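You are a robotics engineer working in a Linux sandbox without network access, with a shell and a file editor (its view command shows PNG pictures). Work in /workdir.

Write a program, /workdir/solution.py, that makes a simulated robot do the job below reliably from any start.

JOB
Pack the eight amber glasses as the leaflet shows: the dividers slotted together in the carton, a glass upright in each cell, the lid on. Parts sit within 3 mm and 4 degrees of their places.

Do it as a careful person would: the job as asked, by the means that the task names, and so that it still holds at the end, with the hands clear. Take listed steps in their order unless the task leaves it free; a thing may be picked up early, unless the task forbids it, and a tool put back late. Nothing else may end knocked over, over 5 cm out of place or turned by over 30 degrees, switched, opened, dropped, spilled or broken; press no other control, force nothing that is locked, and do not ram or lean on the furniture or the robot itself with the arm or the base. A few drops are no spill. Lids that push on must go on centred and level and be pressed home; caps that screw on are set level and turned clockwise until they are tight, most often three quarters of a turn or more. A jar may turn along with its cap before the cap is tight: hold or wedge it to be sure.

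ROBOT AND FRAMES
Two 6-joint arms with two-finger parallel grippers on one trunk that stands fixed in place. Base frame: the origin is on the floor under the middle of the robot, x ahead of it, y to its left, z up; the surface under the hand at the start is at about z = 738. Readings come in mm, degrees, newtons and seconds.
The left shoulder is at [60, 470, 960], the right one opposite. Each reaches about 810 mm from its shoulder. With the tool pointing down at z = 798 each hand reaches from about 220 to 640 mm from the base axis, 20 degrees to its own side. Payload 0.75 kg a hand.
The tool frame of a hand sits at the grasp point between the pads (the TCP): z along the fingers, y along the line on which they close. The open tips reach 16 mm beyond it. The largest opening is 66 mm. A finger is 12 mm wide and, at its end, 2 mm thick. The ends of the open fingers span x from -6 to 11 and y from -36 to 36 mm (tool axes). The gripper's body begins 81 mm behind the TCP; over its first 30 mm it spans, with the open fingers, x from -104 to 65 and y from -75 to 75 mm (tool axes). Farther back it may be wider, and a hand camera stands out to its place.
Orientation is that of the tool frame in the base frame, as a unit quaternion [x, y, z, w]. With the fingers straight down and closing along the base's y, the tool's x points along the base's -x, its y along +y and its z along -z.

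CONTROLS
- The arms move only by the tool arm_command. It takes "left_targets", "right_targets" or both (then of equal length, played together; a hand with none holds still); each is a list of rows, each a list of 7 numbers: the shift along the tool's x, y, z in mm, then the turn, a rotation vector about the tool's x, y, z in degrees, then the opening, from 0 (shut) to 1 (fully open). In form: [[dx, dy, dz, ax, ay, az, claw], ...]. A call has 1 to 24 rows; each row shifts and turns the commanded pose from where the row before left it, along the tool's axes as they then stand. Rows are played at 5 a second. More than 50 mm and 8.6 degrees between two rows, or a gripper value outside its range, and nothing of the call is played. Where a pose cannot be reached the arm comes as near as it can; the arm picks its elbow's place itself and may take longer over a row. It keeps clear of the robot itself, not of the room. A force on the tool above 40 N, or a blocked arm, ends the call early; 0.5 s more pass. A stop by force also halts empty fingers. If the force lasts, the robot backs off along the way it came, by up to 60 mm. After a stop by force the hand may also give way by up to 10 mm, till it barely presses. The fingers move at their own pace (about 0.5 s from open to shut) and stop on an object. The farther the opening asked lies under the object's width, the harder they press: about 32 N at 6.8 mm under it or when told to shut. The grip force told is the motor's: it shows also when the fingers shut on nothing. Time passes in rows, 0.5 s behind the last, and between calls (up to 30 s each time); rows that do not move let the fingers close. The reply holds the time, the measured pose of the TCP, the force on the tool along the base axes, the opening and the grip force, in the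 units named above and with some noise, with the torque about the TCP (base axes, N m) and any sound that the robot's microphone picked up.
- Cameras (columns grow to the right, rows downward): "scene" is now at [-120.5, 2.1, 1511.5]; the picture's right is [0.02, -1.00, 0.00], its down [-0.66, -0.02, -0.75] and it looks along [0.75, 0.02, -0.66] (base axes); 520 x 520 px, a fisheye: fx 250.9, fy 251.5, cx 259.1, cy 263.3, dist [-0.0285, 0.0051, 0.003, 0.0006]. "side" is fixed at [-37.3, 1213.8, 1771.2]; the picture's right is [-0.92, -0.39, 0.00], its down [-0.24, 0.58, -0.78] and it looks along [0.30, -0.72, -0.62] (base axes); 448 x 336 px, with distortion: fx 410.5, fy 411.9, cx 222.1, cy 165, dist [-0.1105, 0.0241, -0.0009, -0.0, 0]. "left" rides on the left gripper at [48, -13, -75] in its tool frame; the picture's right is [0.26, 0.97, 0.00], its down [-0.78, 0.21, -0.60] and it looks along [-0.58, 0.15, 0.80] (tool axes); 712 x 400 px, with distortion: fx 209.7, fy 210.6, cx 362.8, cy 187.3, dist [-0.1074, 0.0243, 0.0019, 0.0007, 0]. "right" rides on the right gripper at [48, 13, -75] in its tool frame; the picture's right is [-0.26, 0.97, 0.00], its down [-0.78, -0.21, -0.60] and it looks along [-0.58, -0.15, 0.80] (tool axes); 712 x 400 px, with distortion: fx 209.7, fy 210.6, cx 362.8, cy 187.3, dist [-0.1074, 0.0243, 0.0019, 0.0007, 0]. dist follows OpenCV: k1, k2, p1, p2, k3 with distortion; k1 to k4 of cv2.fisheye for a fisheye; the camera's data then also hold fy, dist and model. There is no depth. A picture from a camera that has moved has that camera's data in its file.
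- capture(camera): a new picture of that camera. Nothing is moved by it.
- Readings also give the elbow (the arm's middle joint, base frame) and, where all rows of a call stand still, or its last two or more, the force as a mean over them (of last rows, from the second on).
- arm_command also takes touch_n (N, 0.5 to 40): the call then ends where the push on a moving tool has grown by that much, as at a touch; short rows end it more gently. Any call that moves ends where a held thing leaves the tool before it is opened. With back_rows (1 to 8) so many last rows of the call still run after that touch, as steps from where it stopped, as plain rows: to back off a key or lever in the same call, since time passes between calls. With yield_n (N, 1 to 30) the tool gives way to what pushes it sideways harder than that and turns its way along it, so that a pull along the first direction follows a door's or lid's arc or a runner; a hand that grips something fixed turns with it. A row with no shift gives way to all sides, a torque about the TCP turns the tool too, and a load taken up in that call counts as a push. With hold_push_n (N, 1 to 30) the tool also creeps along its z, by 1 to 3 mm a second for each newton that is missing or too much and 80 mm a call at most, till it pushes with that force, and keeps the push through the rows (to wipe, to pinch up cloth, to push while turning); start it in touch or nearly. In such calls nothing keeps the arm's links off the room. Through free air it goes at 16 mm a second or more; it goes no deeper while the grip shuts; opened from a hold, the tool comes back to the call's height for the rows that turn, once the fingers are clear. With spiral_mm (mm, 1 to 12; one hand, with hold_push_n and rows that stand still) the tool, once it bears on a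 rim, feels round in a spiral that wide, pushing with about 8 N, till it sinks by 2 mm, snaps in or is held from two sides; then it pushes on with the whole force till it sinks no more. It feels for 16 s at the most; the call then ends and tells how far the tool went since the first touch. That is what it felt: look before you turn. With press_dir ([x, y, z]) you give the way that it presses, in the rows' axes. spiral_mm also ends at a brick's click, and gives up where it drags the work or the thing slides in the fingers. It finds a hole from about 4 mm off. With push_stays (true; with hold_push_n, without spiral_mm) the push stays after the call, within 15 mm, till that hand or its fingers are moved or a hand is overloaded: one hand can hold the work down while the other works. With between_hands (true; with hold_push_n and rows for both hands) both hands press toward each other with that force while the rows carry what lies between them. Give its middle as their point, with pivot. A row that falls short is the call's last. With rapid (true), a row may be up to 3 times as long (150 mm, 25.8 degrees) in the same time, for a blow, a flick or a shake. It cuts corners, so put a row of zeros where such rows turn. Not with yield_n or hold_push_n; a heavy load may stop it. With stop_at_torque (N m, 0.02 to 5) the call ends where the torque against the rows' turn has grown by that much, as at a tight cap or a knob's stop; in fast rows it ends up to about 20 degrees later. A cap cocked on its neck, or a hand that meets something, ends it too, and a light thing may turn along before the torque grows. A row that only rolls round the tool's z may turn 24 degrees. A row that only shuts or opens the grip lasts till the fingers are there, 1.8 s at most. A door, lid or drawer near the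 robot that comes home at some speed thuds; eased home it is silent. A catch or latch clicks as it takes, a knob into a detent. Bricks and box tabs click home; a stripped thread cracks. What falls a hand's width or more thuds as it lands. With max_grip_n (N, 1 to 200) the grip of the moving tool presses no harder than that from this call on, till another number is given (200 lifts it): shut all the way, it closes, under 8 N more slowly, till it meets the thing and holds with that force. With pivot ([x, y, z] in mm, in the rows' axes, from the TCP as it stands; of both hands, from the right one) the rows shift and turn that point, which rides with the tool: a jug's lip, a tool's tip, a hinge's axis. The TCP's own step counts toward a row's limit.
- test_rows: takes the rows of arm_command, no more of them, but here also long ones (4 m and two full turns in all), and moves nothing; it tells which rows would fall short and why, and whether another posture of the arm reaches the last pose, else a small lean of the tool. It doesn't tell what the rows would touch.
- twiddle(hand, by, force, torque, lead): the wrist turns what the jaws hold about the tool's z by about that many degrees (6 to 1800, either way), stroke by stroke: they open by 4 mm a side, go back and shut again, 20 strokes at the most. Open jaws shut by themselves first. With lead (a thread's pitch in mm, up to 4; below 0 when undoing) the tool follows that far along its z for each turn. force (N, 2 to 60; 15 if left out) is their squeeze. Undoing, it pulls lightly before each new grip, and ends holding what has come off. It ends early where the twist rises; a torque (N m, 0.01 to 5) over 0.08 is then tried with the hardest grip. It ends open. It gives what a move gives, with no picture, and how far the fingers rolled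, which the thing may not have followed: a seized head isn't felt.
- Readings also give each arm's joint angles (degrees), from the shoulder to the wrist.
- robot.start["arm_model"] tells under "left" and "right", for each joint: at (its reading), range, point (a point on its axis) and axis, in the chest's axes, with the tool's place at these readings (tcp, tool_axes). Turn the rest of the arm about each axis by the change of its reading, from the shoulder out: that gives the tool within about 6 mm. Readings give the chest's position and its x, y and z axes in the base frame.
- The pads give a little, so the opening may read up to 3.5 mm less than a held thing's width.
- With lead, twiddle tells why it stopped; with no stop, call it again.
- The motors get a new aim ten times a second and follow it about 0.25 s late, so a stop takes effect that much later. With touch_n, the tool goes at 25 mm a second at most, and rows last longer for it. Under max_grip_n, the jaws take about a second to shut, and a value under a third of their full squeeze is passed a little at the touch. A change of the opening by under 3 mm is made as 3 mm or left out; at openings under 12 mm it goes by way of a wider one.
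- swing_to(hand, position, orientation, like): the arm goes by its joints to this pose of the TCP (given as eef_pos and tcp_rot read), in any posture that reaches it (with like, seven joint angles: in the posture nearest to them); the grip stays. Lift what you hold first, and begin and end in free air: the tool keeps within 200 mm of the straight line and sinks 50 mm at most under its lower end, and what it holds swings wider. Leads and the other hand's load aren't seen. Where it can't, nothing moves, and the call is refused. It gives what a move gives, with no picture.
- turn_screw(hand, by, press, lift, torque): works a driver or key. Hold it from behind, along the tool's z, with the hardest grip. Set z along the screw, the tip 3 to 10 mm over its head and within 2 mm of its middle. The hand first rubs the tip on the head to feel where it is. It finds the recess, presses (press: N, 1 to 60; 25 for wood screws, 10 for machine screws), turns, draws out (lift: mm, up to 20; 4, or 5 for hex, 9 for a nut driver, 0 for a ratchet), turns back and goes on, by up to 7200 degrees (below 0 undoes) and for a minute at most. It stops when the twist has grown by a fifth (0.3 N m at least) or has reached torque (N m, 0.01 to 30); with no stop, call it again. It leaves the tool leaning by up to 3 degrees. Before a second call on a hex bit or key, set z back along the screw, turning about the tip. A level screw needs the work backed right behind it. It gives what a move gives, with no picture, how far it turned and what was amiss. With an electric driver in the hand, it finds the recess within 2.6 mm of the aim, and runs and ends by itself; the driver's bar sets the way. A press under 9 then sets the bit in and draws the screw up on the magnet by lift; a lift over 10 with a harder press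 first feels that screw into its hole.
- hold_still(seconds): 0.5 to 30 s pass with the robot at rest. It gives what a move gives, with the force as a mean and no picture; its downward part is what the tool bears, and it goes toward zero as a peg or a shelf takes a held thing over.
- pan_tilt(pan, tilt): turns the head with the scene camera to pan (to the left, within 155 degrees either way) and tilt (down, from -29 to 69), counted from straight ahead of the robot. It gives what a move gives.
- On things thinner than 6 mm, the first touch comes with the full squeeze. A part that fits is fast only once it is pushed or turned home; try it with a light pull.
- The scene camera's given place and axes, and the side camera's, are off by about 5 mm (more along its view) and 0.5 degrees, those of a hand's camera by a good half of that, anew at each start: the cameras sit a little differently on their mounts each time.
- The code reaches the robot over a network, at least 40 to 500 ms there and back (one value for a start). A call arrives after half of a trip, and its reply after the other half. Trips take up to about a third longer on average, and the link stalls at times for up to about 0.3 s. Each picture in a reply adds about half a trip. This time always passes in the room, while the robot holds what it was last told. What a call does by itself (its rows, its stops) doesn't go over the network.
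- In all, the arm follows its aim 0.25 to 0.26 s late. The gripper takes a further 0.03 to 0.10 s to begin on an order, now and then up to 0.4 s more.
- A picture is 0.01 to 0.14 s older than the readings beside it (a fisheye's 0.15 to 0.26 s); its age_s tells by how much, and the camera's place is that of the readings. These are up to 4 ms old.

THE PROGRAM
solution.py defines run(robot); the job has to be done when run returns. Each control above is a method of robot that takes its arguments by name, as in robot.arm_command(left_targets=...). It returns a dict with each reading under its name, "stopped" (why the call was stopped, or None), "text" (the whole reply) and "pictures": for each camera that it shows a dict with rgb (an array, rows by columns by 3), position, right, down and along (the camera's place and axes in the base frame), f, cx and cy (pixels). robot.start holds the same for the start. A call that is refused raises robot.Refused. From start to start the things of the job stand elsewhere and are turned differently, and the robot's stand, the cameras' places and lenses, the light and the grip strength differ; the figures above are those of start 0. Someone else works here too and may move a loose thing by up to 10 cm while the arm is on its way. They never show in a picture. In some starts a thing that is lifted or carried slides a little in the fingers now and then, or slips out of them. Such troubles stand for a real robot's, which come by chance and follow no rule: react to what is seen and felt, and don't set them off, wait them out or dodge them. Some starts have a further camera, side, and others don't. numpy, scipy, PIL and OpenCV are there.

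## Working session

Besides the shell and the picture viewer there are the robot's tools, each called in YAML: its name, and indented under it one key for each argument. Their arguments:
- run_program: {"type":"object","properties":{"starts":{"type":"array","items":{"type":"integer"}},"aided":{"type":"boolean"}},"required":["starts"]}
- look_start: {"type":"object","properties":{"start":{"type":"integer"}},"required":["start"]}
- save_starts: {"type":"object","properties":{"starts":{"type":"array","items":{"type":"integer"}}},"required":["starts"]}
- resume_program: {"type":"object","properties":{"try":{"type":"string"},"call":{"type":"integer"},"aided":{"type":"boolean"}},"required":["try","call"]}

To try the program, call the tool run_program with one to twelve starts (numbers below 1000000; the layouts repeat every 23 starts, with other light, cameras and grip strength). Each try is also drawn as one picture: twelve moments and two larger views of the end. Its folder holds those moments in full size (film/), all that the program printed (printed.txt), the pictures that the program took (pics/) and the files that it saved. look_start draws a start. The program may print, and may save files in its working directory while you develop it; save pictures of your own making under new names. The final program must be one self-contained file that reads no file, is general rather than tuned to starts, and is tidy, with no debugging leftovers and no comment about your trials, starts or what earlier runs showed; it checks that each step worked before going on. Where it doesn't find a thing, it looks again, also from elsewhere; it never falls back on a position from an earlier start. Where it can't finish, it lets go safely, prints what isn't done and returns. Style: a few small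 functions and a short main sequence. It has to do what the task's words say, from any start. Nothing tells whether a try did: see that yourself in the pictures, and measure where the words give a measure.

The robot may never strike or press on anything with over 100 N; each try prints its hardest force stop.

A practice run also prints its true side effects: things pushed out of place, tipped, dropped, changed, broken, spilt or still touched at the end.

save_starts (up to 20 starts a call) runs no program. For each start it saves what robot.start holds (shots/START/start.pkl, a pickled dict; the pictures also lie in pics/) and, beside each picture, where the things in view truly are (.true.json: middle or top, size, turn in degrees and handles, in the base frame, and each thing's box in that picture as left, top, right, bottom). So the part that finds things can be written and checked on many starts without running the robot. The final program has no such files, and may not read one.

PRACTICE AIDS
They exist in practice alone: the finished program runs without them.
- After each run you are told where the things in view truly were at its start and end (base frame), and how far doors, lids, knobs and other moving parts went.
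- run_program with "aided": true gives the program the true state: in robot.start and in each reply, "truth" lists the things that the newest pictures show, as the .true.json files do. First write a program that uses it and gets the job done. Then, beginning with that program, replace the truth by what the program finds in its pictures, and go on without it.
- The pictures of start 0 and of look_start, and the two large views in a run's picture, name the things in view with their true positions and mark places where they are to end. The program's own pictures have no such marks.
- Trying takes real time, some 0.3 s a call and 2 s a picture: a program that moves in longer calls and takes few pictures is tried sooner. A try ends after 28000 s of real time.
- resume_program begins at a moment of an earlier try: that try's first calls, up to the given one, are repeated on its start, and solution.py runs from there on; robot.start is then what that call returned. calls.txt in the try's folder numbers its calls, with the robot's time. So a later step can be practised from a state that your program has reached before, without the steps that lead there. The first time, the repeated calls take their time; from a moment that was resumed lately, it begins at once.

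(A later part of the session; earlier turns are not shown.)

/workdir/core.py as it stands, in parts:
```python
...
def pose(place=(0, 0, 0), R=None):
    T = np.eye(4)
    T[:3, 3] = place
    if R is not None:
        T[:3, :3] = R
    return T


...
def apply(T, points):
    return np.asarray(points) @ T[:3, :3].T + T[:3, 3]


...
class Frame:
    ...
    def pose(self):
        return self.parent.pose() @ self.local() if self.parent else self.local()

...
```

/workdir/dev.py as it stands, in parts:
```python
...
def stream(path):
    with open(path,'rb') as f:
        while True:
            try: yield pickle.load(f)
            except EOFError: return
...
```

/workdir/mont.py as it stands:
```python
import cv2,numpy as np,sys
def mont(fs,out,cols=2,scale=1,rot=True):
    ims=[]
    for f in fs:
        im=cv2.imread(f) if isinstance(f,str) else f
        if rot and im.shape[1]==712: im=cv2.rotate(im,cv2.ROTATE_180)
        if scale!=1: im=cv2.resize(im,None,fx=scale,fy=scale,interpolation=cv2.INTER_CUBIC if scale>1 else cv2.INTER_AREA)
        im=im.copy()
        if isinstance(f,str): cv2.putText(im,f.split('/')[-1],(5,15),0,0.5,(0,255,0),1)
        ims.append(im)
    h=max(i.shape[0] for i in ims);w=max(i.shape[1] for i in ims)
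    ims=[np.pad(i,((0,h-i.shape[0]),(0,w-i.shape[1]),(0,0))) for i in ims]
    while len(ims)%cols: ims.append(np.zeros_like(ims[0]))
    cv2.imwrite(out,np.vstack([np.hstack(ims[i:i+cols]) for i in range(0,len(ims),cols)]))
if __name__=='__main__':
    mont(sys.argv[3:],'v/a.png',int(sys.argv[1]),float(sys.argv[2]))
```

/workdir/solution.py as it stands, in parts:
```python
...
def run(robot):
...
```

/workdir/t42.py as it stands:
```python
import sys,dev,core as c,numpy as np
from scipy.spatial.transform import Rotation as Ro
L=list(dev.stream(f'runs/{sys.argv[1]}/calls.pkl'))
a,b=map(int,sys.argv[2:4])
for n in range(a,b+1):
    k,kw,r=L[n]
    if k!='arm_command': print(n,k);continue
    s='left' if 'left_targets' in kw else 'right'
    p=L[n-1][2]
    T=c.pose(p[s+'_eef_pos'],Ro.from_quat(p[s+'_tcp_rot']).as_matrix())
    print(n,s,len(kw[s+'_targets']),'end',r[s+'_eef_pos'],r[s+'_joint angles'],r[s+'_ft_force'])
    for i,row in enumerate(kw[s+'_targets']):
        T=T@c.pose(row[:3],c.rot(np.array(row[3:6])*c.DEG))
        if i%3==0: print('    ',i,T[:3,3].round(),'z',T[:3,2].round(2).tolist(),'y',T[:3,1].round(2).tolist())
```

run_program:
  starts: [281,288,295,274,278,280,283,284,285,287,289,290]
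  aided: true

```text
start 281: the program ran to its end; ended at 1246 s after 582 calls; force stops 0; side effects: none; picture: runs/032_start281/film.png
truly, at the start (base frame, mm): glassware carton middle [553.0, -176.0, 769.0], turned 8.0 degrees; long divider middle [538.0, -429.0, 773.0], turned -1.0 degrees; short divider middle [540.0, -333.0, 773.0], turned -1.0 degrees; short divider middle [539.0, -365.0, 773.0], turned -1.0 degrees; short divider middle [538.0, -397.0, 773.0], turned -1.0 degrees; amber glass middle [422.0, 1.0, 779.0], turned 150.0 degrees; amber glass middle [317.0, 33.0, 779.0], turned -153.0 degrees; amber glass middle [425.0, 197.0, 779.0], turned 92.0 degrees; amber glass middle [552.0, 46.0, 779.0], turned -18.0 degrees; amber glass middle [568.0, 152.0, 779.0], turned 104.0 degrees; amber glass middle [654.0, 190.0, 779.0], turned 153.0 degrees; amber glass middle [644.0, 47.0, 779.0], turned 160.0 degrees; amber glass middle [728.0, 244.0, 779.0], turned 85.0 degrees; carton lid middle [521.0, -595.0, 784.0], turned 37.0 degrees; arrow block middle [485.0, 330.0, 768.0], turned -87.0 degrees; letter f block middle [488.0, 410.0, 768.0], turned -95.0 degrees
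truly, at the end (base frame, mm): glassware carton middle [388.0, -108.0, 769.0], turned -15.0 degrees; long divider middle [389.0, -108.0, 769.0], turned -14.0 degrees; short divider middle [389.0, -108.0, 769.0], turned 76.0 degrees; short divider middle [447.0, -122.0, 769.0], turned 76.0 degrees; short divider middle [331.0, -93.0, 769.0], turned 75.0 degrees; amber glass middle [366.0, -71.0, 783.0], turned 126.0 degrees; amber glass middle [423.0, -86.0, 783.0], turned -177.0 degrees; amber glass middle [483.0, -103.0, 783.0], turned 139.0 degrees; amber glass middle [409.0, -143.0, 783.0], turned -53.0 degrees; amber glass middle [293.0, -113.0, 783.0], turned 80.0 degrees; amber glass middle [352.0, -129.0, 783.0], turned 99.0 degrees; amber glass middle [308.0, -56.0, 783.0], turned 123.0 degrees; amber glass middle [468.0, -160.0, 783.0], turned 71.0 degrees; carton lid middle [389.0, -109.0, 812.0], turned 165.0 degrees; letter f block middle [488.0, 410.0, 768.0], turned -95.0 degrees; letter o block middle [490.0, 490.0, 768.0], turned -93.0 degrees
Trying again: a glass was out of reach.
Trying again: a glass was out of reach.
The glasses are packed.

start 288: the program ran to its end; ended at 1373 s after 561 calls; force stops 0; side effects: none; picture: runs/032_start288/film.png
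truly, at the start (base frame, mm): glassware carton middle [508.0, -178.0, 760.0], turned -174.0 degrees; long divider middle [449.0, -429.0, 764.0], turned 6.0 degrees; short divider middle [439.0, -333.0, 764.0], turned 6.0 degrees; short divider middle [442.0, -365.0, 764.0], turned 6.0 degrees; short divider middle [446.0, -397.0, 764.0], turned 6.0 degrees; amber glass middle [566.0, 193.0, 770.0], turned 28.0 degrees; amber glass middle [345.0, 300.0, 770.0], turned -151.0 degrees; amber glass middle [508.0, 284.0, 770.0], turned -171.0 degrees; amber glass middle [714.0, 161.0, 770.0], turned 165.0 degrees; amber glass middle [490.0, 113.0, 770.0], turned -99.0 degrees; amber glass middle [296.0, 12.0, 770.0], turned 91.0 degrees; amber glass middle [442.0, 215.0, 770.0], turned 11.0 degrees; amber glass middle [368.0, -60.0, 770.0], turned 48.0 degrees; carton lid middle [530.0, -575.0, 775.0], turned 162.0 degrees; slotted block middle [444.0, -381.0, 741.0], turned 6.0 degrees; arrow block middle [415.0, 366.0, 759.0], turned -84.0 degrees
truly, at the end (base frame, mm): glassware carton middle [372.0, -97.0, 760.0], turned -121.0 degrees; long divider middle [373.0, -97.0, 760.0], turned 59.0 degrees; short divider middle [372.0, -97.0, 760.0], turned -31.0 degrees; short divider middle [403.0, -45.0, 760.0], turned -30.0 degrees; short divider middle [342.0, -148.0, 760.0], turned -30.0 degrees; amber glass middle [382.0, -139.0, 774.0], turned -52.0 degrees; amber glass middle [362.0, -56.0, 774.0], turned 170.0 degrees; amber glass middle [414.0, -85.0, 774.0], turned 103.0 degrees; amber glass middle [393.0, -5.0, 774.0], turned 121.0 degrees; amber glass middle [352.0, -190.0, 774.0], turned -179.0 degrees; amber glass middle [444.0, -34.0, 774.0],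 turned 71.0 degrees; amber glass middle [300.0, -157.0, 774.0], turned 26.0 degrees; amber glass middle [331.0, -107.0, 774.0], turned -23.0 degrees; carton lid middle [373.0, -98.0, 803.0], turned -121.0 degrees; letter f block middle [413.0, 446.0, 759.0], turned -92.0 degrees; letter o block middle [411.0, 526.0, 759.0], turned -90.0 degrees
Trying again: a glass was out of reach.
Trying again: a glass was out of reach.
The glasses are packed.

start 295: the program ran to its end; ended at 1386 s after 614 calls; force stops 0; side effects: none; picture: runs/032_start295/film.png
truly, at the start (base frame, mm): glassware carton middle [489.0, -92.0, 777.0], turned -170.0 degrees; long divider middle [479.0, -329.0, 781.0], turned -13.0 degrees; short divider middle [500.0, -236.0, 781.0], turned -13.0 degrees; short divider middle [493.0, -267.0, 781.0], turned -13.0 degrees; short divider middle [486.0, -298.0, 781.0], turned -13.0 degrees; amber glass middle [755.0, 299.0, 787.0], turned -77.0 degrees; amber glass middle [454.0, 145.0, 787.0], turned -33.0 degrees; amber glass middle [380.0, 99.0, 787.0], turned -154.0 degrees; amber glass middle [391.0, 242.0, 787.0], turned 59.0 degrees; amber glass middle [618.0, 241.0, 787.0], turned -13.0 degrees; amber glass middle [311.0, 252.0, 787.0], turned -17.0 degrees; amber glass middle [534.0, 236.0, 787.0], turned 175.0 degrees; amber glass middle [529.0, 109.0, 787.0], turned 55.0 degrees; carton lid middle [667.0, -522.0, 792.0], turned 28.0 degrees; slotted block middle [489.0, -283.0, 758.0], turned -13.0 degrees; letter o block middle [463.0, 579.0, 776.0], turned -92.0 degrees
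truly, at the end (base frame, mm): glassware carton middle [311.0, -87.0, 777.0], turned -90.0 degrees; long divider middle [312.0, -87.0, 777.0], turned 90.0 degrees; short divider middle [312.0, -86.0, 777.0], turned 0.0 degrees; short divider middle [311.0, -26.0, 777.0], turned 1.0 degrees; short divider middle [312.0, -146.0, 777.0], turned 0.0 degrees; amber glass middle [279.0, 4.0, 791.0], turned -167.0 degrees; amber glass middle [281.0, -177.0, 791.0], turned -110.0 degrees; amber glass middle [340.0, 4.0, 791.0], turned 175.0 degrees; amber glass middle [281.0, -118.0, 791.0], turned 11.0 degrees; amber glass middle [343.0, -176.0, 791.0], turned -85.0 degrees; amber glass middle [280.0, -57.0, 791.0], turned -8.0 degrees; amber glass middle [340.0, -56.0, 791.0], turned 165.0 degrees; amber glass middle [341.0, -117.0, 791.0], turned 44.0 degrees; carton lid middle [311.0, -88.0, 820.0], turned 90.0 degrees; arrow block middle [462.0, 419.0, 776.0], turned -86.0 degrees; letter f block middle [462.0, 499.0, 776.0], turned -93.0 degrees
Trying again: a part is not where it should be.
Trying again: a glass was out of reach.
Trying again: a glass was out of reach.
The glasses are packed.

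start 274: the program ran to its end; ended at 1106 s after 542 calls; force stops 0; side effects: none; picture: runs/032_start274/film.png
truly, at the start (base frame, mm): glassware carton middle [427.0, -26.0, 780.0], turned -24.0 degrees; long divider middle [612.0, -320.0, 784.0], turned 18.0 degrees; short divider middle [582.0, -228.0, 784.0], turned 18.0 degrees; short divider middle [592.0, -259.0, 784.0], turned 18.0 degrees; short divider middle [602.0, -289.0, 784.0], turned 18.0 degrees; amber glass middle [434.0, 318.0, 790.0], turned 22.0 degrees; amber glass middle [661.0, 196.0, 790.0], turned -85.0 degrees; amber glass middle [623.0, 271.0, 790.0], turned -107.0 degrees; amber glass middle [394.0, 162.0, 790.0], turned 139.0 degrees; amber glass middle [658.0, 351.0, 790.0], turned 22.0 degrees; amber glass middle [612.0, 84.0, 790.0], turned 64.0 degrees; amber glass middle [636.0, -114.0, 790.0], turned -76.0 degrees; amber glass middle [301.0, 174.0, 790.0], turned 57.0 degrees; carton lid middle [610.0, -477.0, 795.0], turned 175.0 degrees; arrow block middle [407.0, 461.0, 779.0], turned -79.0 degrees; letter u block middle [516.0, 474.0, 779.0], turned -88.0 degrees
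truly, at the end (base frame, mm): glassware carton middle [309.0, -66.0, 780.0], turned -90.0 degrees; long divider middle [309.0, -66.0, 780.0], turned 89.0 degrees; short divider middle [309.0, -66.0, 780.0], turned 0.0 degrees; short divider middle [308.0, -126.0, 780.0], turned 0.0 degrees; short divider middle [310.0, -6.0, 780.0], turned -1.0 degrees; amber glass middle [278.0, -96.0, 794.0], turned -8.0 degrees; amber glass middle [338.0, -156.0, 794.0], turned -104.0 degrees; amber glass middle [339.0, -97.0, 794.0], turned -141.0 degrees; amber glass middle [278.0, -156.0, 794.0], turned 70.0 degrees; amber glass middle [340.0, 24.0, 794.0], turned -26.0 degrees; amber glass middle [279.0, 25.0, 794.0], turned -30.0 degrees; amber glass middle [339.0, -35.0, 794.0], turned -138.0 degrees; amber glass middle [278.0, -35.0, 794.0], turned 68.0 degrees; carton lid middle [309.0, -65.0, 823.0], turned -90.0 degrees; arrow block middle [407.0, 461.0, 779.0], turned -79.0 degrees; letter f block middle [397.0, 540.0, 779.0], turned -86.0 degrees
Trying again: the left arm was stopped: stopped in row 8 (left hand): the held thing left the tool; the commanded pose is now the measured one.
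The glasses are packed.

start 278: the program ran to its end; ended at 1111 s after 520 calls; force stops 0; side effects: none; picture: runs/032_start278/film.png
truly, at the start (base frame, mm): glassware carton middle [382.0, -92.0, 778.0], turned -3.0 degrees; long divider middle [498.0, -323.0, 782.0], turned -2.0 degrees; short divider middle [502.0, -227.0, 782.0], turned -2.0 degrees; short divider middle [500.0, -259.0, 782.0], turned -2.0 degrees; short divider middle [499.0, -291.0, 782.0], turned -2.0 degrees; amber glass middle [604.0, 301.0, 788.0], turned -55.0 degrees; amber glass middle [619.0, -76.0, 788.0], turned -179.0 degrees; amber glass middle [364.0, 395.0, 788.0], turned 148.0 degrees; amber glass middle [363.0, 252.0, 788.0], turned -138.0 degrees; amber glass middle [650.0, 215.0, 788.0], turned -85.0 degrees; amber glass middle [545.0, 68.0, 788.0], turned -156.0 degrees; amber glass middle [287.0, 88.0, 788.0], turned 105.0 degrees; amber glass middle [521.0, 258.0, 788.0], turned -25.0 degrees; carton lid middle [553.0, -520.0, 793.0], turned -48.0 degrees; slotted block middle [500.0, -275.0, 759.0], turned -2.0 degrees; arrow block middle [457.0, 453.0, 777.0], turned -90.0 degrees
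truly, at the end (base frame, mm): glassware carton middle [383.0, -88.0, 778.0], turned -4.0 degrees; long divider middle [382.0, -88.0, 778.0], turned -4.0 degrees; short divider middle [383.0, -88.0, 778.0], turned 86.0 degrees; short divider middle [443.0, -93.0, 778.0], turned 86.0 degrees; short divider middle [323.0, -84.0, 778.0], turned 87.0 degrees; amber glass middle [351.0, -118.0, 792.0], turned -108.0 degrees; amber glass middle [295.0, -54.0, 792.0], turned -137.0 degrees; amber glass middle [355.0, -58.0, 792.0], turned 135.0 degrees; amber glass middle [415.0, -60.0, 792.0], turned -133.0 degrees; amber glass middle [471.0, -124.0, 792.0], turned -160.0 degrees; amber glass middle [411.0, -121.0, 792.0], turned 159.0 degrees; amber glass middle [477.0, -65.0, 792.0], turned 71.0 degrees; amber glass middle [291.0, -112.0, 792.0], turned -48.0 degrees; carton lid middle [383.0, -88.0, 821.0], turned -4.0 degrees; arrow block middle [457.0, 453.0, 777.0], turned -90.0 degrees; letter f block middle [463.0, 533.0, 777.0], turned -97.0 degrees
Trying again: a glass was out of reach.
The glasses are packed.

start 280: the program ran to its end; ended at 1036 s after 500 calls; force stops 0; side effects: none; picture: runs/032_start280/film.png
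truly, at the start (base frame, mm): glassware carton middle [494.0, 41.0, 764.0], turned -84.0 degrees; long divider middle [526.0, -219.0, 768.0], turned 7.0 degrees; short divider middle [514.0, -124.0, 768.0], turned 7.0 degrees; short divider middle [518.0, -155.0, 768.0], turned 7.0 degrees; short divider middle [522.0, -187.0, 768.0], turned 7.0 degrees; amber glass middle [314.0, 296.0, 774.0], turned 63.0 degrees; amber glass middle [491.0, 232.0, 774.0], turned -10.0 degrees; amber glass middle [615.0, 431.0, 774.0], turned 128.0 degrees; amber glass middle [624.0, 172.0, 774.0], turned 174.0 degrees; amber glass middle [292.0, 45.0, 774.0], turned -80.0 degrees; amber glass middle [343.0, 449.0, 774.0], turned -117.0 degrees; amber glass middle [605.0, 334.0, 774.0], turned 22.0 degrees; amber glass middle [615.0, 65.0, 774.0], turned -93.0 degrees; carton lid middle [606.0, -359.0, 779.0], turned 32.0 degrees; slotted block middle [520.0, -171.0, 745.0], turned 7.0 degrees; arrow block middle [389.0, 532.0, 763.0], turned -79.0 degrees
truly, at the end (base frame, mm): glassware carton middle [310.0, -57.0, 764.0], turned -90.0 degrees; long divider middle [309.0, -58.0, 764.0], turned 90.0 degrees; short divider middle [310.0, -58.0, 764.0], turned 0.0 degrees; short divider middle [309.0, -118.0, 764.0], turned 0.0 degrees; short divider middle [310.0, 2.0, 764.0], turned 0.0 degrees; amber glass middle [280.0, -27.0, 778.0], turned 53.0 degrees; amber glass middle [280.0, -147.0, 778.0], turned -89.0 degrees; amber glass middle [340.0, -27.0, 778.0], turned 88.0 degrees; amber glass middle [341.0, 32.0, 778.0], turned 144.0 degrees; amber glass middle [281.0, -88.0, 778.0], turned -71.0 degrees; amber glass middle [280.0, 33.0, 778.0], turned -167.0 degrees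; amber glass middle [339.0, -87.0, 778.0], turned -27.0 degrees; amber glass middle [339.0, -147.0, 778.0], turned -124.0 degrees; carton lid middle [311.0, -56.0, 807.0], turned 90.0 degrees; arrow block middle [389.0, 532.0, 763.0], turned -79.0 degrees; letter f block middle [380.0, 611.0, 763.0], turned -87.0 degrees
The glasses are packed.

start 283: the program ran to its end; ended at 1088 s after 487 calls; force stops 0; side effects: none; picture: runs/032_start283/film.png
truly, at the start (base frame, mm): glassware carton middle [380.0, -138.0, 779.0], turned 101.0 degrees; long divider middle [603.0, -229.0, 783.0], turned 33.0 degrees; short divider middle [552.0, -148.0, 783.0], turned 33.0 degrees; short divider middle [569.0, -175.0, 783.0], turned 33.0 degrees; short divider middle [586.0, -202.0, 783.0], turned 33.0 degrees; amber glass middle [512.0, 309.0, 789.0], turned -158.0 degrees; amber glass middle [493.0, 157.0, 789.0], turned 71.0 degrees; amber glass middle [535.0, 235.0, 789.0], turned 83.0 degrees; amber glass middle [275.0, 217.0, 789.0], turned 149.0 degrees; amber glass middle [577.0, 164.0, 789.0], turned -90.0 degrees; amber glass middle [442.0, 61.0, 789.0], turned -59.0 degrees; amber glass middle [675.0, 250.0, 789.0], turned 81.0 degrees; amber glass middle [559.0, -8.0, 789.0], turned -5.0 degrees; carton lid middle [476.0, -450.0, 794.0], turned 9.0 degrees; slotted block middle [577.0, -188.0, 760.0], turned 33.0 degrees
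truly, at the end (base frame, mm): glassware carton middle [380.0, -134.0, 779.0], turned 101.0 degrees; long divider middle [380.0, -133.0, 779.0], turned 100.0 degrees; short divider middle [379.0, -133.0, 779.0], turned 11.0 degrees; short divider middle [391.0, -192.0, 779.0], turned 11.0 degrees; short divider middle [369.0, -74.0, 779.0], turned 11.0 degrees; amber glass middle [332.0, -51.0, 793.0], turned 173.0 degrees; amber glass middle [355.0, -168.0, 793.0], turned 2.0 degrees; amber glass middle [345.0, -111.0, 793.0], turned 64.0 degrees; amber glass middle [426.0, -215.0, 793.0], turned 20.0 degrees; amber glass middle [392.0, -39.0, 793.0], turned -110.0 degrees; amber glass middle [367.0, -227.0, 793.0], turned -148.0 degrees; amber glass middle [416.0, -159.0, 793.0], turned 83.0 degrees; amber glass middle [404.0, -100.0, 793.0], turned -14.0 degrees; carton lid middle [380.0, -132.0, 822.0], turned 101.0 degrees; arrow block middle [391.0, 502.0, 778.0], turned -81.0 degrees; letter f block middle [385.0, 582.0, 778.0], turned -89.0 degrees
The glasses are packed.

start 284: the program ran to its end; ended at 1349 s after 522 calls; force stops 0; side effects: none; picture: runs/032_start284/film.png
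truly, at the start (base frame, mm): glassware carton middle [473.0, 14.0, 779.0], turned 1.0 degrees; long divider middle [546.0, -257.0, 783.0], turned 1.0 degrees; short divider middle [545.0, -161.0, 783.0], turned 1.0 degrees; short divider middle [545.0, -193.0, 783.0], turned 1.0 degrees; short divider middle [546.0, -225.0, 783.0], turned 1.0 degrees; amber glass middle [335.0, 381.0, 789.0], turned 77.0 degrees; amber glass middle [358.0, 251.0, 789.0], turned -149.0 degrees; amber glass middle [458.0, 170.0, 789.0], turned -74.0 degrees; amber glass middle [647.0, 126.0, 789.0], turned -4.0 degrees; amber glass middle [640.0, 310.0, 789.0], turned 77.0 degrees; amber glass middle [582.0, 228.0, 789.0], turned -179.0 degrees; amber glass middle [519.0, 316.0, 789.0], turned -166.0 degrees; amber glass middle [555.0, 166.0, 789.0], turned 87.0 degrees; carton lid middle [576.0, -408.0, 794.0], turned 174.0 degrees; arrow block middle [504.0, 507.0, 778.0], turned -90.0 degrees; letter u block middle [613.0, 499.0, 778.0], turned -99.0 degrees
truly, at the end (base frame, mm): glassware carton middle [318.0, -63.0, 779.0], turned -90.0 degrees; long divider middle [319.0, -63.0, 779.0], turned 90.0 degrees; short divider middle [318.0, -123.0, 779.0], turned 0.0 degrees; short divider middle [319.0, -3.0, 779.0], turned 0.0 degrees; short divider middle [318.0, -64.0, 779.0], turned 0.0 degrees; amber glass middle [287.0, 27.0, 793.0], turned 57.0 degrees; amber glass middle [287.0, -32.0, 793.0], turned 121.0 degrees; amber glass middle [347.0, -32.0, 793.0], turned -85.0 degrees; amber glass middle [349.0, -153.0, 793.0], turned -22.0 degrees; amber glass middle [347.0, -93.0, 793.0], turned 28.0 degrees; amber glass middle [288.0, -154.0, 793.0], turned -170.0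 degrees; amber glass middle [349.0, 27.0, 793.0], turned 156.0 degrees; amber glass middle [287.0, -92.0, 793.0], turned 88.0 degrees; carton lid middle [319.0, -62.0, 822.0], turned -90.0 degrees; arrow block middle [504.0, 507.0, 778.0], turned -90.0 degrees; letter f block middle [509.0, 586.0, 778.0], turned -97.0 degrees
The glasses are packed.

start 285: the program ran to its end; ended at 1015 s after 499 calls; force stops 0; side effects: none; picture: runs/032_start285/film.png
truly, at the start (base frame, mm): glassware carton middle [581.0, -108.0, 776.0], turned -168.0 degrees; long divider middle [547.0, -328.0, 780.0], turned 2.0 degrees; short divider middle [544.0, -233.0, 780.0], turned 2.0 degrees; short divider middle [545.0, -264.0, 780.0], turned 2.0 degrees; short divider middle [546.0, -296.0, 780.0], turned 2.0 degrees; amber glass middle [425.0, 359.0, 786.0], turned 17.0 degrees; amber glass middle [504.0, 123.0, 786.0], turned -37.0 degrees; amber glass middle [722.0, 292.0, 786.0], turned -125.0 degrees; amber glass middle [552.0, 26.0, 786.0], turned -91.0 degrees; amber glass middle [565.0, 281.0, 786.0], turned -154.0 degrees; amber glass middle [627.0, 194.0, 786.0], turned -118.0 degrees; amber glass middle [645.0, 105.0, 786.0], turned 88.0 degrees; amber glass middle [324.0, 71.0, 786.0], turned 50.0 degrees; carton lid middle [468.0, -527.0, 791.0], turned 52.0 degrees; slotted block middle [546.0, -280.0, 757.0], turned 2.0 degrees; letter o block middle [442.0, 604.0, 775.0], turned -89.0 degrees
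truly, at the end (base frame, mm): glassware carton middle [313.0, -118.0, 776.0], turned -90.0 degrees; long divider middle [312.0, -118.0, 776.0], turned 90.0 degrees; short divider middle [312.0, -118.0, 776.0], turned 0.0 degrees; short divider middle [312.0, -58.0, 776.0], turned 0.0 degrees; short divider middle [312.0, -178.0, 776.0], turned 0.0 degrees; amber glass middle [282.0, -149.0, 790.0], turned 14.0 degrees; amber glass middle [343.0, -89.0, 790.0], turned -57.0 degrees; amber glass middle [343.0, -209.0, 790.0], turned -153.0 degrees; amber glass middle [343.0, -149.0, 790.0], turned -112.0 degrees; amber glass middle [283.0, -208.0, 790.0], turned -154.0 degrees; amber glass middle [342.0, -28.0, 790.0], turned -147.0 degrees; amber glass middle [283.0, -27.0, 790.0], turned 78.0 degrees; amber glass middle [282.0, -88.0, 790.0], turned 80.0 degrees; carton lid middle [312.0, -117.0, 819.0], turned 90.0 degrees; arrow block middle [448.0, 445.0, 775.0], turned -83.0 degrees; letter f block middle [445.0, 525.0, 775.0], turned -91.0 degrees
Trying again: the right arm was stopped: stopped in row 15 (right hand): the arm was blocked (forearm on something outside); the commanded pose is now the measured one.
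The glasses are packed.

start 287: the program ran to its end; ended at 999 s after 482 calls; force stops 0; side effects: none; picture: runs/032_start287/film.png
truly, at the start (base frame, mm): glassware carton middle [425.0, -46.0, 776.0], turned 103.0 degrees; long divider middle [577.0, -366.0, 780.0], turned -3.0 degrees; short divider middle [582.0, -271.0, 780.0], turned -3.0 degrees; short divider middle [581.0, -303.0, 780.0], turned -3.0 degrees; short divider middle [579.0, -335.0, 780.0], turned -3.0 degrees; amber glass middle [575.0, -194.0, 786.0], turned 30.0 degrees; amber glass middle [455.0, 175.0, 786.0], turned -48.0 degrees; amber glass middle [332.0, 297.0, 786.0], turned 172.0 degrees; amber glass middle [531.0, 133.0, 786.0], turned -6.0 degrees; amber glass middle [612.0, 299.0, 786.0], turned 22.0 degrees; amber glass middle [291.0, 170.0, 786.0], turned 10.0 degrees; amber glass middle [603.0, -44.0, 786.0], turned 50.0 degrees; amber glass middle [533.0, 214.0, 786.0], turned 52.0 degrees; carton lid middle [487.0, -571.0, 791.0], turned -76.0 degrees; arrow block middle [394.0, 401.0, 775.0], turned -79.0 degrees; letter u block middle [503.0, 414.0, 775.0], turned -88.0 degrees
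truly, at the end (base frame, mm): glassware carton middle [319.0, -63.0, 776.0], turned 90.0 degrees; long divider middle [319.0, -64.0, 776.0], turned 90.0 degrees; short divider middle [319.0, -64.0, 776.0], turned 0.0 degrees; short divider middle [318.0, -125.0, 776.0], turned 0.0 degrees; short divider middle [319.0, -5.0, 776.0], turned 0.0 degrees; amber glass middle [347.0, -33.0, 790.0], turned 50.0 degrees; amber glass middle [288.0, -93.0, 790.0], turned -48.0 degrees; amber glass middle [287.0, 27.0, 790.0], turned 151.0 degrees; amber glass middle [349.0, 28.0, 790.0], turned -16.0 degrees; amber glass middle [348.0, -154.0, 790.0], turned 32.0 degrees; amber glass middle [290.0, -32.0, 790.0], turned -70.0 degrees; amber glass middle [349.0, -92.0, 790.0], turned -20.0 degrees; amber glass middle [287.0, -153.0, 790.0], turned -18.0 degrees; carton lid middle [319.0, -63.0, 819.0], turned 90.0 degrees; letter f block middle [385.0, 480.0, 775.0], turned -86.0 degrees; arrow block middle [394.0, 401.0, 775.0], turned -79.0 degrees
The glasses are packed.

start 289: the program ran to its end; ended at 974 s after 449 calls; force stops 0; side effects: none; picture: runs/032_start289/film.png
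truly, at the start (base frame, mm): glassware carton middle [492.0, 13.0, 766.0], turned -91.0 degrees; long divider middle [435.0, -274.0, 770.0], turned 14.0 degrees; short divider middle [412.0, -181.0, 770.0], turned 14.0 degrees; short divider middle [420.0, -212.0, 770.0], turned 14.0 degrees; short divider middle [428.0, -243.0, 770.0], turned 14.0 degrees; amber glass middle [652.0, -151.0, 776.0], turned -131.0 degrees; amber glass middle [612.0, 55.0, 776.0], turned 27.0 degrees; amber glass middle [375.0, 334.0, 776.0], turned -11.0 degrees; amber glass middle [335.0, 60.0, 776.0], turned 163.0 degrees; amber glass middle [434.0, 210.0, 776.0], turned -99.0 degrees; amber glass middle [584.0, 342.0, 776.0], turned 64.0 degrees; amber glass middle [486.0, 440.0, 776.0], turned 27.0 degrees; amber glass middle [292.0, 217.0, 776.0], turned -55.0 degrees; carton lid middle [527.0, -467.0, 781.0], turned 66.0 degrees; slotted block middle [424.0, -228.0, 747.0], turned 14.0 degrees
truly, at the end (base frame, mm): glassware carton middle [391.0, -65.0, 766.0], turned -165.0 degrees; long divider middle [391.0, -65.0, 766.0], turned 15.0 degrees; short divider middle [391.0, -65.0, 766.0], turned 105.0 degrees; short divider middle [333.0, -80.0, 766.0], turned 105.0 degrees; short divider middle [450.0, -49.0, 766.0], turned 105.0 degrees; amber glass middle [428.0, -85.0, 780.0], turned -86.0 degrees; amber glass middle [612.0, 55.0, 776.0], turned 27.0 degrees; amber glass middle [411.0, -30.0, 780.0], turned -87.0 degrees; amber glass middle [310.0, -118.0, 780.0], turned 161.0 degrees; amber glass middle [369.0, -102.0, 780.0], turned -66.0 degrees; amber glass middle [484.0, -70.0, 780.0], turned -8.0 degrees; amber glass middle [469.0, -13.0, 780.0], turned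 21.0 degrees; amber glass middle [353.0, -43.0, 780.0], turned -66.0 degrees; carton lid middle [527.0, -467.0, 781.0], turned 66.0 degrees; arrow block middle [449.0, 514.0, 765.0], turned -86.0 degrees; letter f block middle [451.0, 594.0, 765.0], turned -94.0 degrees
Trying again: the right arm was stopped: stopped in row 16 (right hand): the arm was blocked; the commanded pose is now the measured one.
Trying again: the right arm was stopped: stopped in row 19 (right hand): the arm was blocked; the commanded pose is now the measured one.
Trying again: the right arm was stopped: stopped in row 18 (right hand): the arm was blocked; the commanded pose is now the measured one.
Trying again: the right arm was stopped: stopped in row 18 (right hand): the arm was blocked; the commanded pose is now the measured one.
Stopping: the right arm was stopped: stopped in row 18 (right hand): the arm was blocked; the commanded pose is now the measured one.
Not done: the glasses, checking the dividers, the lid.

start 290: the program ran to its end; ended at 1172 s after 568 calls; force stops 0; side effects: none; picture: runs/032_start290/film.png
truly, at the start (base frame, mm): glassware carton middle [463.0, 36.0, 768.0], turned 91.0 degrees; long divider middle [633.0, -241.0, 772.0], turned 3.0 degrees; short divider middle [629.0, -145.0, 772.0], turned 3.0 degrees; short divider middle [630.0, -177.0, 772.0], turned 3.0 degrees; short divider middle [632.0, -209.0, 772.0], turned 3.0 degrees; amber glass middle [441.0, 261.0, 779.0], turned 138.0 degrees; amber glass middle [378.0, 421.0, 779.0], turned -154.0 degrees; amber glass middle [455.0, 376.0, 779.0], turned -69.0 degrees; amber glass middle [326.0, 95.0, 779.0], turned 153.0 degrees; amber glass middle [329.0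, 196.0, 779.0], turned -84.0 degrees; amber glass middle [604.0, 221.0, 779.0], turned 129.0 degrees; amber glass middle [589.0, 351.0, 779.0], turned -120.0 degrees; amber glass middle [605.0, 145.0, 779.0], turned -80.0 degrees; carton lid middle [628.0, -368.0, 783.0], turned -12.0 degrees; arrow block middle [449.0, 523.0, 767.0], turned -88.0 degrees; letter u block middle [559.0, 518.0, 767.0], turned -97.0 degrees
truly, at the end (base frame, mm): glassware carton middle [310.0, -78.0, 768.0], turned 89.0 degrees; long divider middle [310.0, -77.0, 768.0], turned 89.0 degrees; short divider middle [311.0, -16.0, 768.0], turned -179.0 degrees; short divider middle [310.0, -137.0, 768.0], turned 180.0 degrees; short divider middle [310.0, -77.0, 769.0], turned -1.0 degrees; amber glass middle [340.0, 13.0, 783.0], turned 108.0 degrees; amber glass middle [280.0, -48.0, 783.0], turned 86.0 degrees; amber glass middle [278.0, -167.0, 783.0], turned -75.0 degrees; amber glass middle [340.0, -108.0, 783.0], turned 142.0 degrees; amber glass middle [278.0, -107.0, 783.0], turned -104.0 degrees; amber glass middle [280.0, 12.0, 783.0], turned 31.0 degrees; amber glass middle [340.0, -47.0, 783.0], turned -161.0 degrees; amber glass middle [337.0, -167.0, 783.0], turned -133.0 degrees; carton lid middle [311.0, -76.0, 811.0], turned 89.0 degrees; arrow block middle [449.0, 523.0, 767.0], turned -88.0 degrees; letter f block middle [453.0, 603.0, 767.0], turned -96.0 degrees
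Trying again: the left arm was stopped: stopped in row 4 (left hand): the held thing left the tool; the commanded pose is now the measured one.
Trying again: the left arm was stopped: stopped in row 5 (left hand): the held thing left the tool; the commanded pose is now the measured one.
The glasses are packed.
```

```bash
cd /workdir; grep -E "CARRY|TROUBLE|HOOK|TEXT" runs/032_start289/log.txt | cut -c1-200 | tail -22; echo; grep -E -B6 "TEXT" runs/032_start285/log.txt | cut -c1-220 | tail -30
```

```text
[359|132] == CARRY glass left cost 2.1 slant 20 [376.8 334.4] [410.2 -29.1]
[390|143] == CARRY glass left cost 1.7 slant 10 [292.2 216.5] [352.3 -44.6]
[420|154] HOOK None [612.6 53.7 734.5 0 0 0] 691.7923253184728
[420|154] == CARRY lid right cost 2.4 slant 35 [524.1 -469] [340 135.]
[422|154] TEXT ['the right forearm leant on something, up to 22 N', 'stopped in row 16 (right hand): the arm was blocked; the commanded pose is now the measured one'] stopped in row 16 (right hand): t
[422|154] TROUBLE the right arm was stopped: stopped in row 16 (right hand): the arm was blocked; the commanded pose is now the measured one
[426|155] HOOK None [612.6 53.7 734.5 0 0 0] 691.7809720159867
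[426|155] == CARRY lid right cost 2.4 slant 35 [524.1 -469] [340 135.]
[427|155] TEXT ['the right forearm leant on something, up to 16 N', 'stopped in row 19 (right hand): the arm was blocked; the commanded pose is now the measured one'] stopped in row 19 (right hand): t
[427|155] TROUBLE the right arm was stopped: stopped in row 19 (right hand): the arm was blocked; the commanded pose is now the measured one
[431|156] HOOK None [612.6 53.7 734.5 0 0 0] 691.772759632857
[431|156] == CARRY lid right cost 2.4 slant 35 [524.1 -469] [340 135.]
[432|156] TEXT ['the right forearm leant on something, up to 22 N', 'stopped in row 18 (right hand): the arm was blocked; the commanded pose is now the measured one'] stopped in row 18 (right hand): t
[432|156] TROUBLE the right arm was stopped: stopped in row 18 (right hand): the arm was blocked; the commanded pose is now the measured one
[436|157] HOOK None [612.6 53.7 734.4 0 0 0] 691.7648634858476
[436|157] == CARRY lid right cost 2.4 slant 35 [524.1 -469] [340 135.]
[437|157] TEXT ['the right forearm leant on something, up to 22 N', 'stopped in row 18 (right hand): the arm was blocked; the commanded pose is now the measured one'] stopped in row 18 (right hand): t
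[437|157] TROUBLE the right arm was stopped: stopped in row 18 (right hand): the arm was blocked; the commanded pose is now the measured one
[441|158] HOOK None [612.6 53.7 734.4 0 0 0] 691.7576786257597
[441|158] == CARRY lid right cost 2.4 slant 35 [524.1 -469] [340 135.]
[442|158] TEXT ['the right forearm leant on something, up to 12 N', 'stopped in row 18 (right hand): the arm was blocked; the commanded pose is now the measured one'] stopped in row 18 (right hand): t
[442|158] TROUBLE the right arm was stopped: stopped in row 18 (right hand): the arm was blocked; the commanded pose is now the measured one

[474|175]  see carton 0/35 e41,9,9 lid 70/80 e209,176,176 [.4 -.1 -.2 -.1 .1 0]
[474|175] offset [-1.2 .3 19.6 0 0 -.1]
[475|175] TEXT ['hardest press of base, trunk or arm so far: 47 N'] None
[475|175]  settle [-.5 -.5 .1]
[476|175] TEXT ['hardest press of base, trunk or arm so far: 47 N'] None
[476|175] down [.1 -.6 -.8 -.2 -.1 -.1]
[477|175] TEXT ['hardest press of base, trunk or arm so far: 47 N'] None
[478|175] TEXT ['hardest press of base, trunk or arm so far: 47 N'] None
[479|175] TEXT ['hardest press of base, trunk or arm so far: 47 N'] None
[481|177]  see c60 lid 73/70 e205,172,170 [.5 .8 -.1 0 0 .1]
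[481|177] END [.5 .2 -.1 0 0 .1] TRUE [1 1 1.1] 0
[482|177] TEXT ['hardest press of base, trunk or arm so far: 47 N'] None
[483|177] TEXT ['hardest press of base, trunk or arm so far: 47 N'] None
[484|177] TEXT ['hardest press of base, trunk or arm so far: 47 N'] None
[485|178]  see carton 54 e59,42 lid 77 e107,90 [.9 -.2 0 0 0 0]
[486|178] TEXT ['hardest press of base, trunk or arm so far: 47 N'] None
[487|179]  see carton 36 e40,-17 lid 56 e90,73 [-.1 .1 0 0 0 0]
[488|179] TEXT ['hardest press of base, trunk or arm so far: 47 N'] None
[489|179] TEXT ['hardest press of base, trunk or arm so far: 47 N'] None
[490|180]  see carton 68 e71,56 lid 70 e104,87 [-.3 0 0 0 0 0]
[491|180] TEXT ['hardest press of base, trunk or arm so far: 47 N'] None
[492|181]  see carton 67 e72,55 lid 72 e103,86 [0 .1 0 0 0 0]
[492|181] INSPECT l[1.2 .5]-.0=[1 1.]0 l[.1 .1]-.1=[0 1.]0 s[0 -0.].3=[0 1.4]0 s[-.8 .2]-.2=[0 .6]0 s[-.1 .6].0=[0 1.]0 g[-.7 .5]=[.2 .8] g[-1 -.2]=[-1.2 -.2] g[-1.9 -.1]=[-1.2 .2] g[.3 .2]=[.2 .6] g[.3 -.5]=[1.2 -.6] g[
[493|181] TEXT ['hardest press of base, trunk or arm so far: 47 N'] None
[494|181] TEXT ['hardest press of base, trunk or arm so far: 47 N'] None
[495|181] TEXT ['hardest press of base, trunk or arm so far: 47 N'] None
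[496|181] TEXT ['hardest press of base, trunk or arm so far: 47 N'] None
[497|181] TEXT ['hardest press of base, trunk or arm so far: 47 N'] None
[498|181] TEXT ['hardest press of base, trunk or arm so far: 47 N'] None
[499|181] TEXT ['hardest press of base, trunk or arm so far: 47 N'] None
```

```bash
cd /workdir; export OPENBLAS_NUM_THREADS=1; grep -v "TEXT \['hardest" runs/032_start285/log.txt | grep -B4 -A6 "leant\|blocked" | cut -c1-330 | head -30; python3 t42.py 032_start289 421 427; grep -l "leant" runs/*/log.txt
```

```text
[406|149]  see c53 c62 l76 l41 s46 s55 s60 s65 glass 44/24 e79,47,46 [-.3 .6 -.1 0 0 0] g65 g62 g68 g58 g72
[406|149] END [-.7 .5 0 0 0 .1] TRUE [-1.4 -.4 0] 0
[407|150] HOOK [-55 -95.3 0] [646.9 106.4 746.1 0 0 0] 690.2062324260324
[407|150] == CARRY lid right cost 3.3 slant 50 [472.4 -527] [602.6 29.8]
[410|150] TEXT ['the right forearm leant on something, up to 47 N', 'hardest press of base, trunk or arm so far: 47 N', 'stopped in row 15 (right hand): the arm was blocked (forearm on something outside); the commanded pose is now the measured one'] stopped in row 15 (right hand): the arm was blocked (forearm on something outsid
[410|150] TROUBLE the right arm was stopped: stopped in row 15 (right hand): the arm was blocked (forearm on something outside); the commanded pose is now the measured one
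[411|150] TEXT ['the right forearm leant on something, up to 22 N', 'hardest press of base, trunk or arm so far: 47 N'] None
[412|150] TEXT ['the right forearm leant on something, up to 5 N', 'hardest press of base, trunk or arm so far: 47 N'] None
[413|150] TEXT ['the right forearm leant on something, up to 5 N', 'hardest press of base, trunk or arm so far: 47 N'] None
[414|151] == CARRY glass left cost 2.9 slant 36 [646.9 106.4] [283.2 -29.2]
[416|152]  see glass 72 e92,75 [0 .1 -.1 0 0 0]
[418|153]  see glass 61 e82,66 [-1 .5 .1 0 0 0]
[421|153]  settle [2 1.4 -3] [-2.1 -2.5 -.6] [.1 -.7 -.5]
[421|153] at [-.1 -.6 .6 -.1 .1 -.2]
[422|153] grip 41.0
runs/016_start106/log.txt
runs/032_start285/log.txt
runs/032_start289/log.txtTraceback (most recent call last):
  File "/workdir/t42.py", line 10, in <module>
    T=c.pose(p[s+'_eef_pos'],Ro.from_quat(p[s+'_tcp_rot']).as_matrix())
             ~^^^^^^^^^^^^^^
KeyError: 'left_eef_pos'
```

```bash
cd /workdir; export OPENBLAS_NUM_THREADS=1; cat > t44.py <<'E'
"""Where the wrist was when something was leant on; the rightmost wrist of each run."""
import sys,glob,dev,core as c,numpy as np
from scipy.spatial.transform import Rotation as Ro
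for d in sys.argv[1:]:
    L=list(dev.stream(f'{d}/calls.pkl'));m=[]
    for n,(k,kw,r) in enumerate(L[1:],1):
        if k!='arm_command' or isinstance(r,str): continue
        s='left' if 'left_targets' in kw else 'right'
        T=c.pose(r[s+'_eef_pos'],Ro.from_quat(r[s+'_tcp_rot']).as_matrix());w=c.apply(T,[0,0,-c.HAND]);m.append(w[1])
        if 'leant' in r['text']: print(d,n,s,'tcp',T[:3,3],'wrist',w.round(),'elbow',r[s+'_elbow'],r[s+'_joint angles'],r[s+'_ft_force'])
    print(d[5:],round(min(m)),round(max(m)),end='; ')
E
python3 t44.py runs/032_start285 runs/032_start289 runs/016_start106; echo; python3 t44.py runs/028* runs/030*; python3 - <<'E'
import cv2
from mont import mont
ims=[cv2.resize(cv2.imread(f'/workdir/runs/032_start{s}/pics/000_scene.png'),None,fx=1.2,fy=1.2) for s in (285,289)]
mont(ims,'/workdir/v/a.png',2,1,False)
E
```

```text
runs/032_start285 410 right tcp [ 405.4 -582.4  945.4] wrist [ 317. -711. 1070.] elbow [139.9, -545.1, 1245.8] [-43.2, 9.7, 0.0, 116.2, 53.4, 74.4, -123.3] [-7.0, 10.6, 1.3]
runs/032_start285 411 right tcp [ 405.7 -581.9  945.7] wrist [ 317. -711. 1070.] elbow [139.9, -545.1, 1245.8] [-43.1, 9.7, 0.0, 116.1, 53.4, 74.3, -123.1] [-5.2, 5.9, -4.1]
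runs/032_start285 412 left tcp [ 285.8  453.5 1069.1] wrist [ 279.  444. 1269.] elbow [-19.0, 479.1, 1255.0] [6.7, -26.2, 0.0, 113.7, -2.9, 90.9, 5.7] [0.3, 0.2, 2.3]
runs/032_start285 413 right tcp [ 276.  -448.3 1071.5] wrist [ 276. -450. 1271.] elbow [-22.0, -477.8, 1255.0] [5.3, -26.8, 0.0, 113.6, 0.5, 93.3, 5.4] [0.4, -0.5, -5.5]
032_start285 -711 721; runs/032_start289 422 right tcp [ 495.4 -524.8  934.2] wrist [ 444. -632. 1095.] elbow [196.9, -526.9, 1227.9] [-22.8, 17.7, 0.0, 98.5, 39.9, 67.7, -108.4] [8.6, -3.0, -0.5]
runs/032_start289 427 right tcp [ 491.9 -528.9  939.9] wrist [ 442. -632. 1104.] elbow [191.9, -526.0, 1230.0] [-22.9, 16.7, 0.0, 98.3, 37.9, 68.2, -106.0] [9.1, -3.5, -0.6]
runs/032_start289 432 right tcp [ 486.8 -531.1  946.6] wrist [ 438. -632. 1112.] elbow [185.8, -524.1, 1233.9] [-23.1, 15.4, 0.0, 98.5, 36.7, 68.9, -102.8] [8.0, -3.2, -0.6]
runs/032_start289 437 right tcp [ 490.5 -531.   946.3] wrist [ 442. -631. 1112.] elbow [187.7, -523.9, 1232.0] [-22.9, 15.9, 0.0, 97.8, 36.8, 68.9, -102.8] [9.3, -3.8, -0.7]
runs/032_start289 442 right tcp [ 488.6 -531.1  947.8] wrist [ 440. -632. 1113.] elbow [186.9, -524.0, 1233.0] [-23.0, 15.5, 0.0, 98.0, 36.6, 69.0, -102.7] [9.0, -3.4, 0.1]
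032_start289 -632 499; runs/016_start106 528 right tcp [ 242.8 -381.  1037.2] wrist [ 200. -376. 1232.] elbow [-48.9, -543.2, 1236.2] [33.9, -36.6, 0.0, 127.4, -8.2, 79.9, 22.9] [-0.8, -1.6, -5.5]
runs/016_start106 529 right tcp [ 243.4 -380.5 1040.2] wrist [ 200. -376. 1235.] elbow [-48.9, -543.2, 1236.2] [33.9, -36.6, 0.0, 126.8, -8.2, 80.3, 22.8] [0.1, -0.2, -4.2]
runs/016_start106 530 left tcp [282.2   4.9 949.6] wrist [ 285.    3. 1149.] elbow [154.8, 273.0, 1172.8] [64.2, 34.5, 0.0, 60.1, 0.7, 86.2, 24.2] [3.1, -8.3, -2.9]
runs/016_start106 531 right tcp [ 277.6 -455.1 1071.4] wrist [ 284. -443. 1271.] elbow [-13.0, -478.8, 1257.2] [6.8, -25.2, 0.0, 112.6, -3.2, 94.9, 5.4] [-4.5, 0.0, -4.4]
runs/016_start106 536 right tcp [ 244.  -370.1 1029. ] wrist [ 200. -374. 1224.] elbow [-47.0, -543.0, 1236.9] [34.3, -36.3, 0.0, 128.8, -6.3, 76.5, 22.9] [-0.1, -2.5, -4.5]
runs/016_start106 537 right tcp [ 243.7 -368.9 1029.9] wrist [ 201. -374. 1225.] elbow [-47.0, -543.0, 1236.9] [34.2, -36.3, 0.0, 128.6, -5.9, 76.6, 22.1] [0.0, 1.1, -3.6]
runs/016_start106 544 right tcp [ 243.5 -370.1 1028.3] wrist [ 200. -375. 1223.] elbow [-46.9, -542.9, 1237.0] [34.3, -36.3, 0.0, 129.0, -6.1, 76.4, 22.1] [-0.5, -0.2, -4.3]
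runs/016_start106 545 right tcp [ 244.  -368.9 1030. ] wrist [ 201. -374. 1225.] elbow [-46.9, -542.9, 1237.0] [34.2, -36.3, 0.0, 128.6, -6.0, 76.6, 22.0] [0.7, -0.2, -4.6]
runs/016_start106 552 right tcp [ 243.6 -371.3 1029.8] wrist [ 200. -375. 1225.] elbow [-49.0, -543.0, 1236.1] [34.0, -36.6, 0.0, 128.8, -6.1, 76.7, 22.2] [0.7, -2.3, -4.6]
runs/016_start106 553 right tcp [ 243.  -370.4 1031.8] wrist [ 200. -375. 1227.] elbow [-49.0, -543.0, 1236.1] [34.0, -36.6, 0.0, 128.4, -5.8, 77.1, 21.7] [-0.6, 0.7, -4.6]
runs/016_start106 554 left tcp [271.2  -2.3 943.7] wrist [ 276.   -8. 1143.] elbow [153.0, 265.1, 1167.0] [65.6, 36.2, 0.0, 58.3, 0.7, 87.6, 25.3] [0.9, -0.9, -6.3]
runs/016_start106 555 right tcp [ 279.1 -456.5 1071.5] wrist [ 285. -443. 1271.] elbow [-12.9, -478.9, 1257.2] [6.8, -25.1, 0.0, 112.5, -3.6, 94.7, 5.7] [-5.6, 0.3, -4.8]
runs/016_start106 560 right tcp [ 243.3 -370.3 1028.2] wrist [ 200. -375. 1223.] elbow [-48.0, -543.1, 1236.0] [34.0, -36.5, 0.0, 129.1, -5.9, 76.3, 22.1] [0.5, -0.9, -4.2]
runs/016_start106 561 right tcp [ 243.9 -370.3 1030. ] wrist [ 200. -376. 1225.] elbow [-48.0, -543.1, 1236.0] [34.0, -36.5, 0.0, 128.8, -5.9, 76.5, 22.0] [0.8, -1.4, -5.1]
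runs/016_start106 562 left tcp [262.3  -4.8 944.1] wrist [ 267.  -10. 1144.] elbow [149.0, 263.9, 1167.8] [66.7, 35.8, 0.0, 58.9, 0.7, 87.2, 26.0] [0.6, -1.9, -7.1]
runs/016_start106 563 right tcp [ 278.9 -455.6 1071.4] wrist [ 285. -443. 1271.] elbow [-13.1, -478.9, 1257.0] [6.9, -25.1, 0.0, 112.5, -3.4, 94.7, 5.4] [-4.9, 0.1, -5.1]
runs/016_start106 568 right tcp [ 243.5 -370.9 1028.4] wrist [ 200. -375. 1223.] elbow [-48.1, -542.9, 1237.0] [34.1, -36.5, 0.0, 129.0, -6.1, 76.4, 22.1] [-0.4, -1.2, -3.9]
runs/016_start106 569 right tcp [ 243.2 -370.5 1030. ] wrist [ 200. -375. 1225.] elbow [-48.1, -542.9, 1237.0] [34.0, -36.4, 0.0, 128.7, -5.9, 76.8, 21.8] [-0.2, 1.8, -3.8]
runs/016_start106 576 right tcp [ 246.1 -371.3 1023.5] wrist [ 200. -374. 1218.] elbow [-47.0, -542.8, 1236.9] [34.3, -36.3, 0.0, 130.0, -7.0, 75.0, 24.6] [5.4, -2.4, -4.1]
runs/016_start106 577 right tcp [ 245.8 -370.9 1026.9] wrist [ 200. -374. 1221.] elbow [-47.0, -542.8, 1236.9] [34.3, -36.3, 0.0, 129.3, -6.8, 75.7, 24.1] [2.3, 0.7, -2.5]
runs/016_start106 578 left tcp [251.3  -8.  944. ] wrist [ 255.  -12. 1144.] elbow [143.0, 265.0, 1171.9] [67.9, 35.0, 0.0, 60.4, 0.6, 86.0, 27.6] [0.0, -0.1, -7.6]
runs/016_start106 579 right tcp [ 279.1 -456.2 1071.9] wrist [ 284. -443. 1271.] elbow [-13.0, -479.0, 1257.0] [6.7, -25.1, 0.0, 112.4, -3.4, 94.7, 5.3] [-3.9, -0.7, -4.8]
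016_start106 -489 468; 
028_start250 -508 453; 028_start251 -501 452; 028_start252 -560 457; 028_start253 -489 535; 028_start254 -706 526; 028_start255 -531 461; 028_start256 -577 455; 028_start257 -495 456; 028_start258 -582 452; 028_start259 -483 460; 028_start260 -489 709; 028_start261 -494 453; 030_start262 -529 452; 030_start263 -512 452; 030_start264 -693 460; 030_start265 -569 494; 030_start266 -468 566; 030_start267 -491 457; 030_start268 -532 453; 030_start269 -607 451; 030_start270 -501 454; 030_start271 -505 452; 030_start272 -593 474; 030_start273 -584 452; 
```

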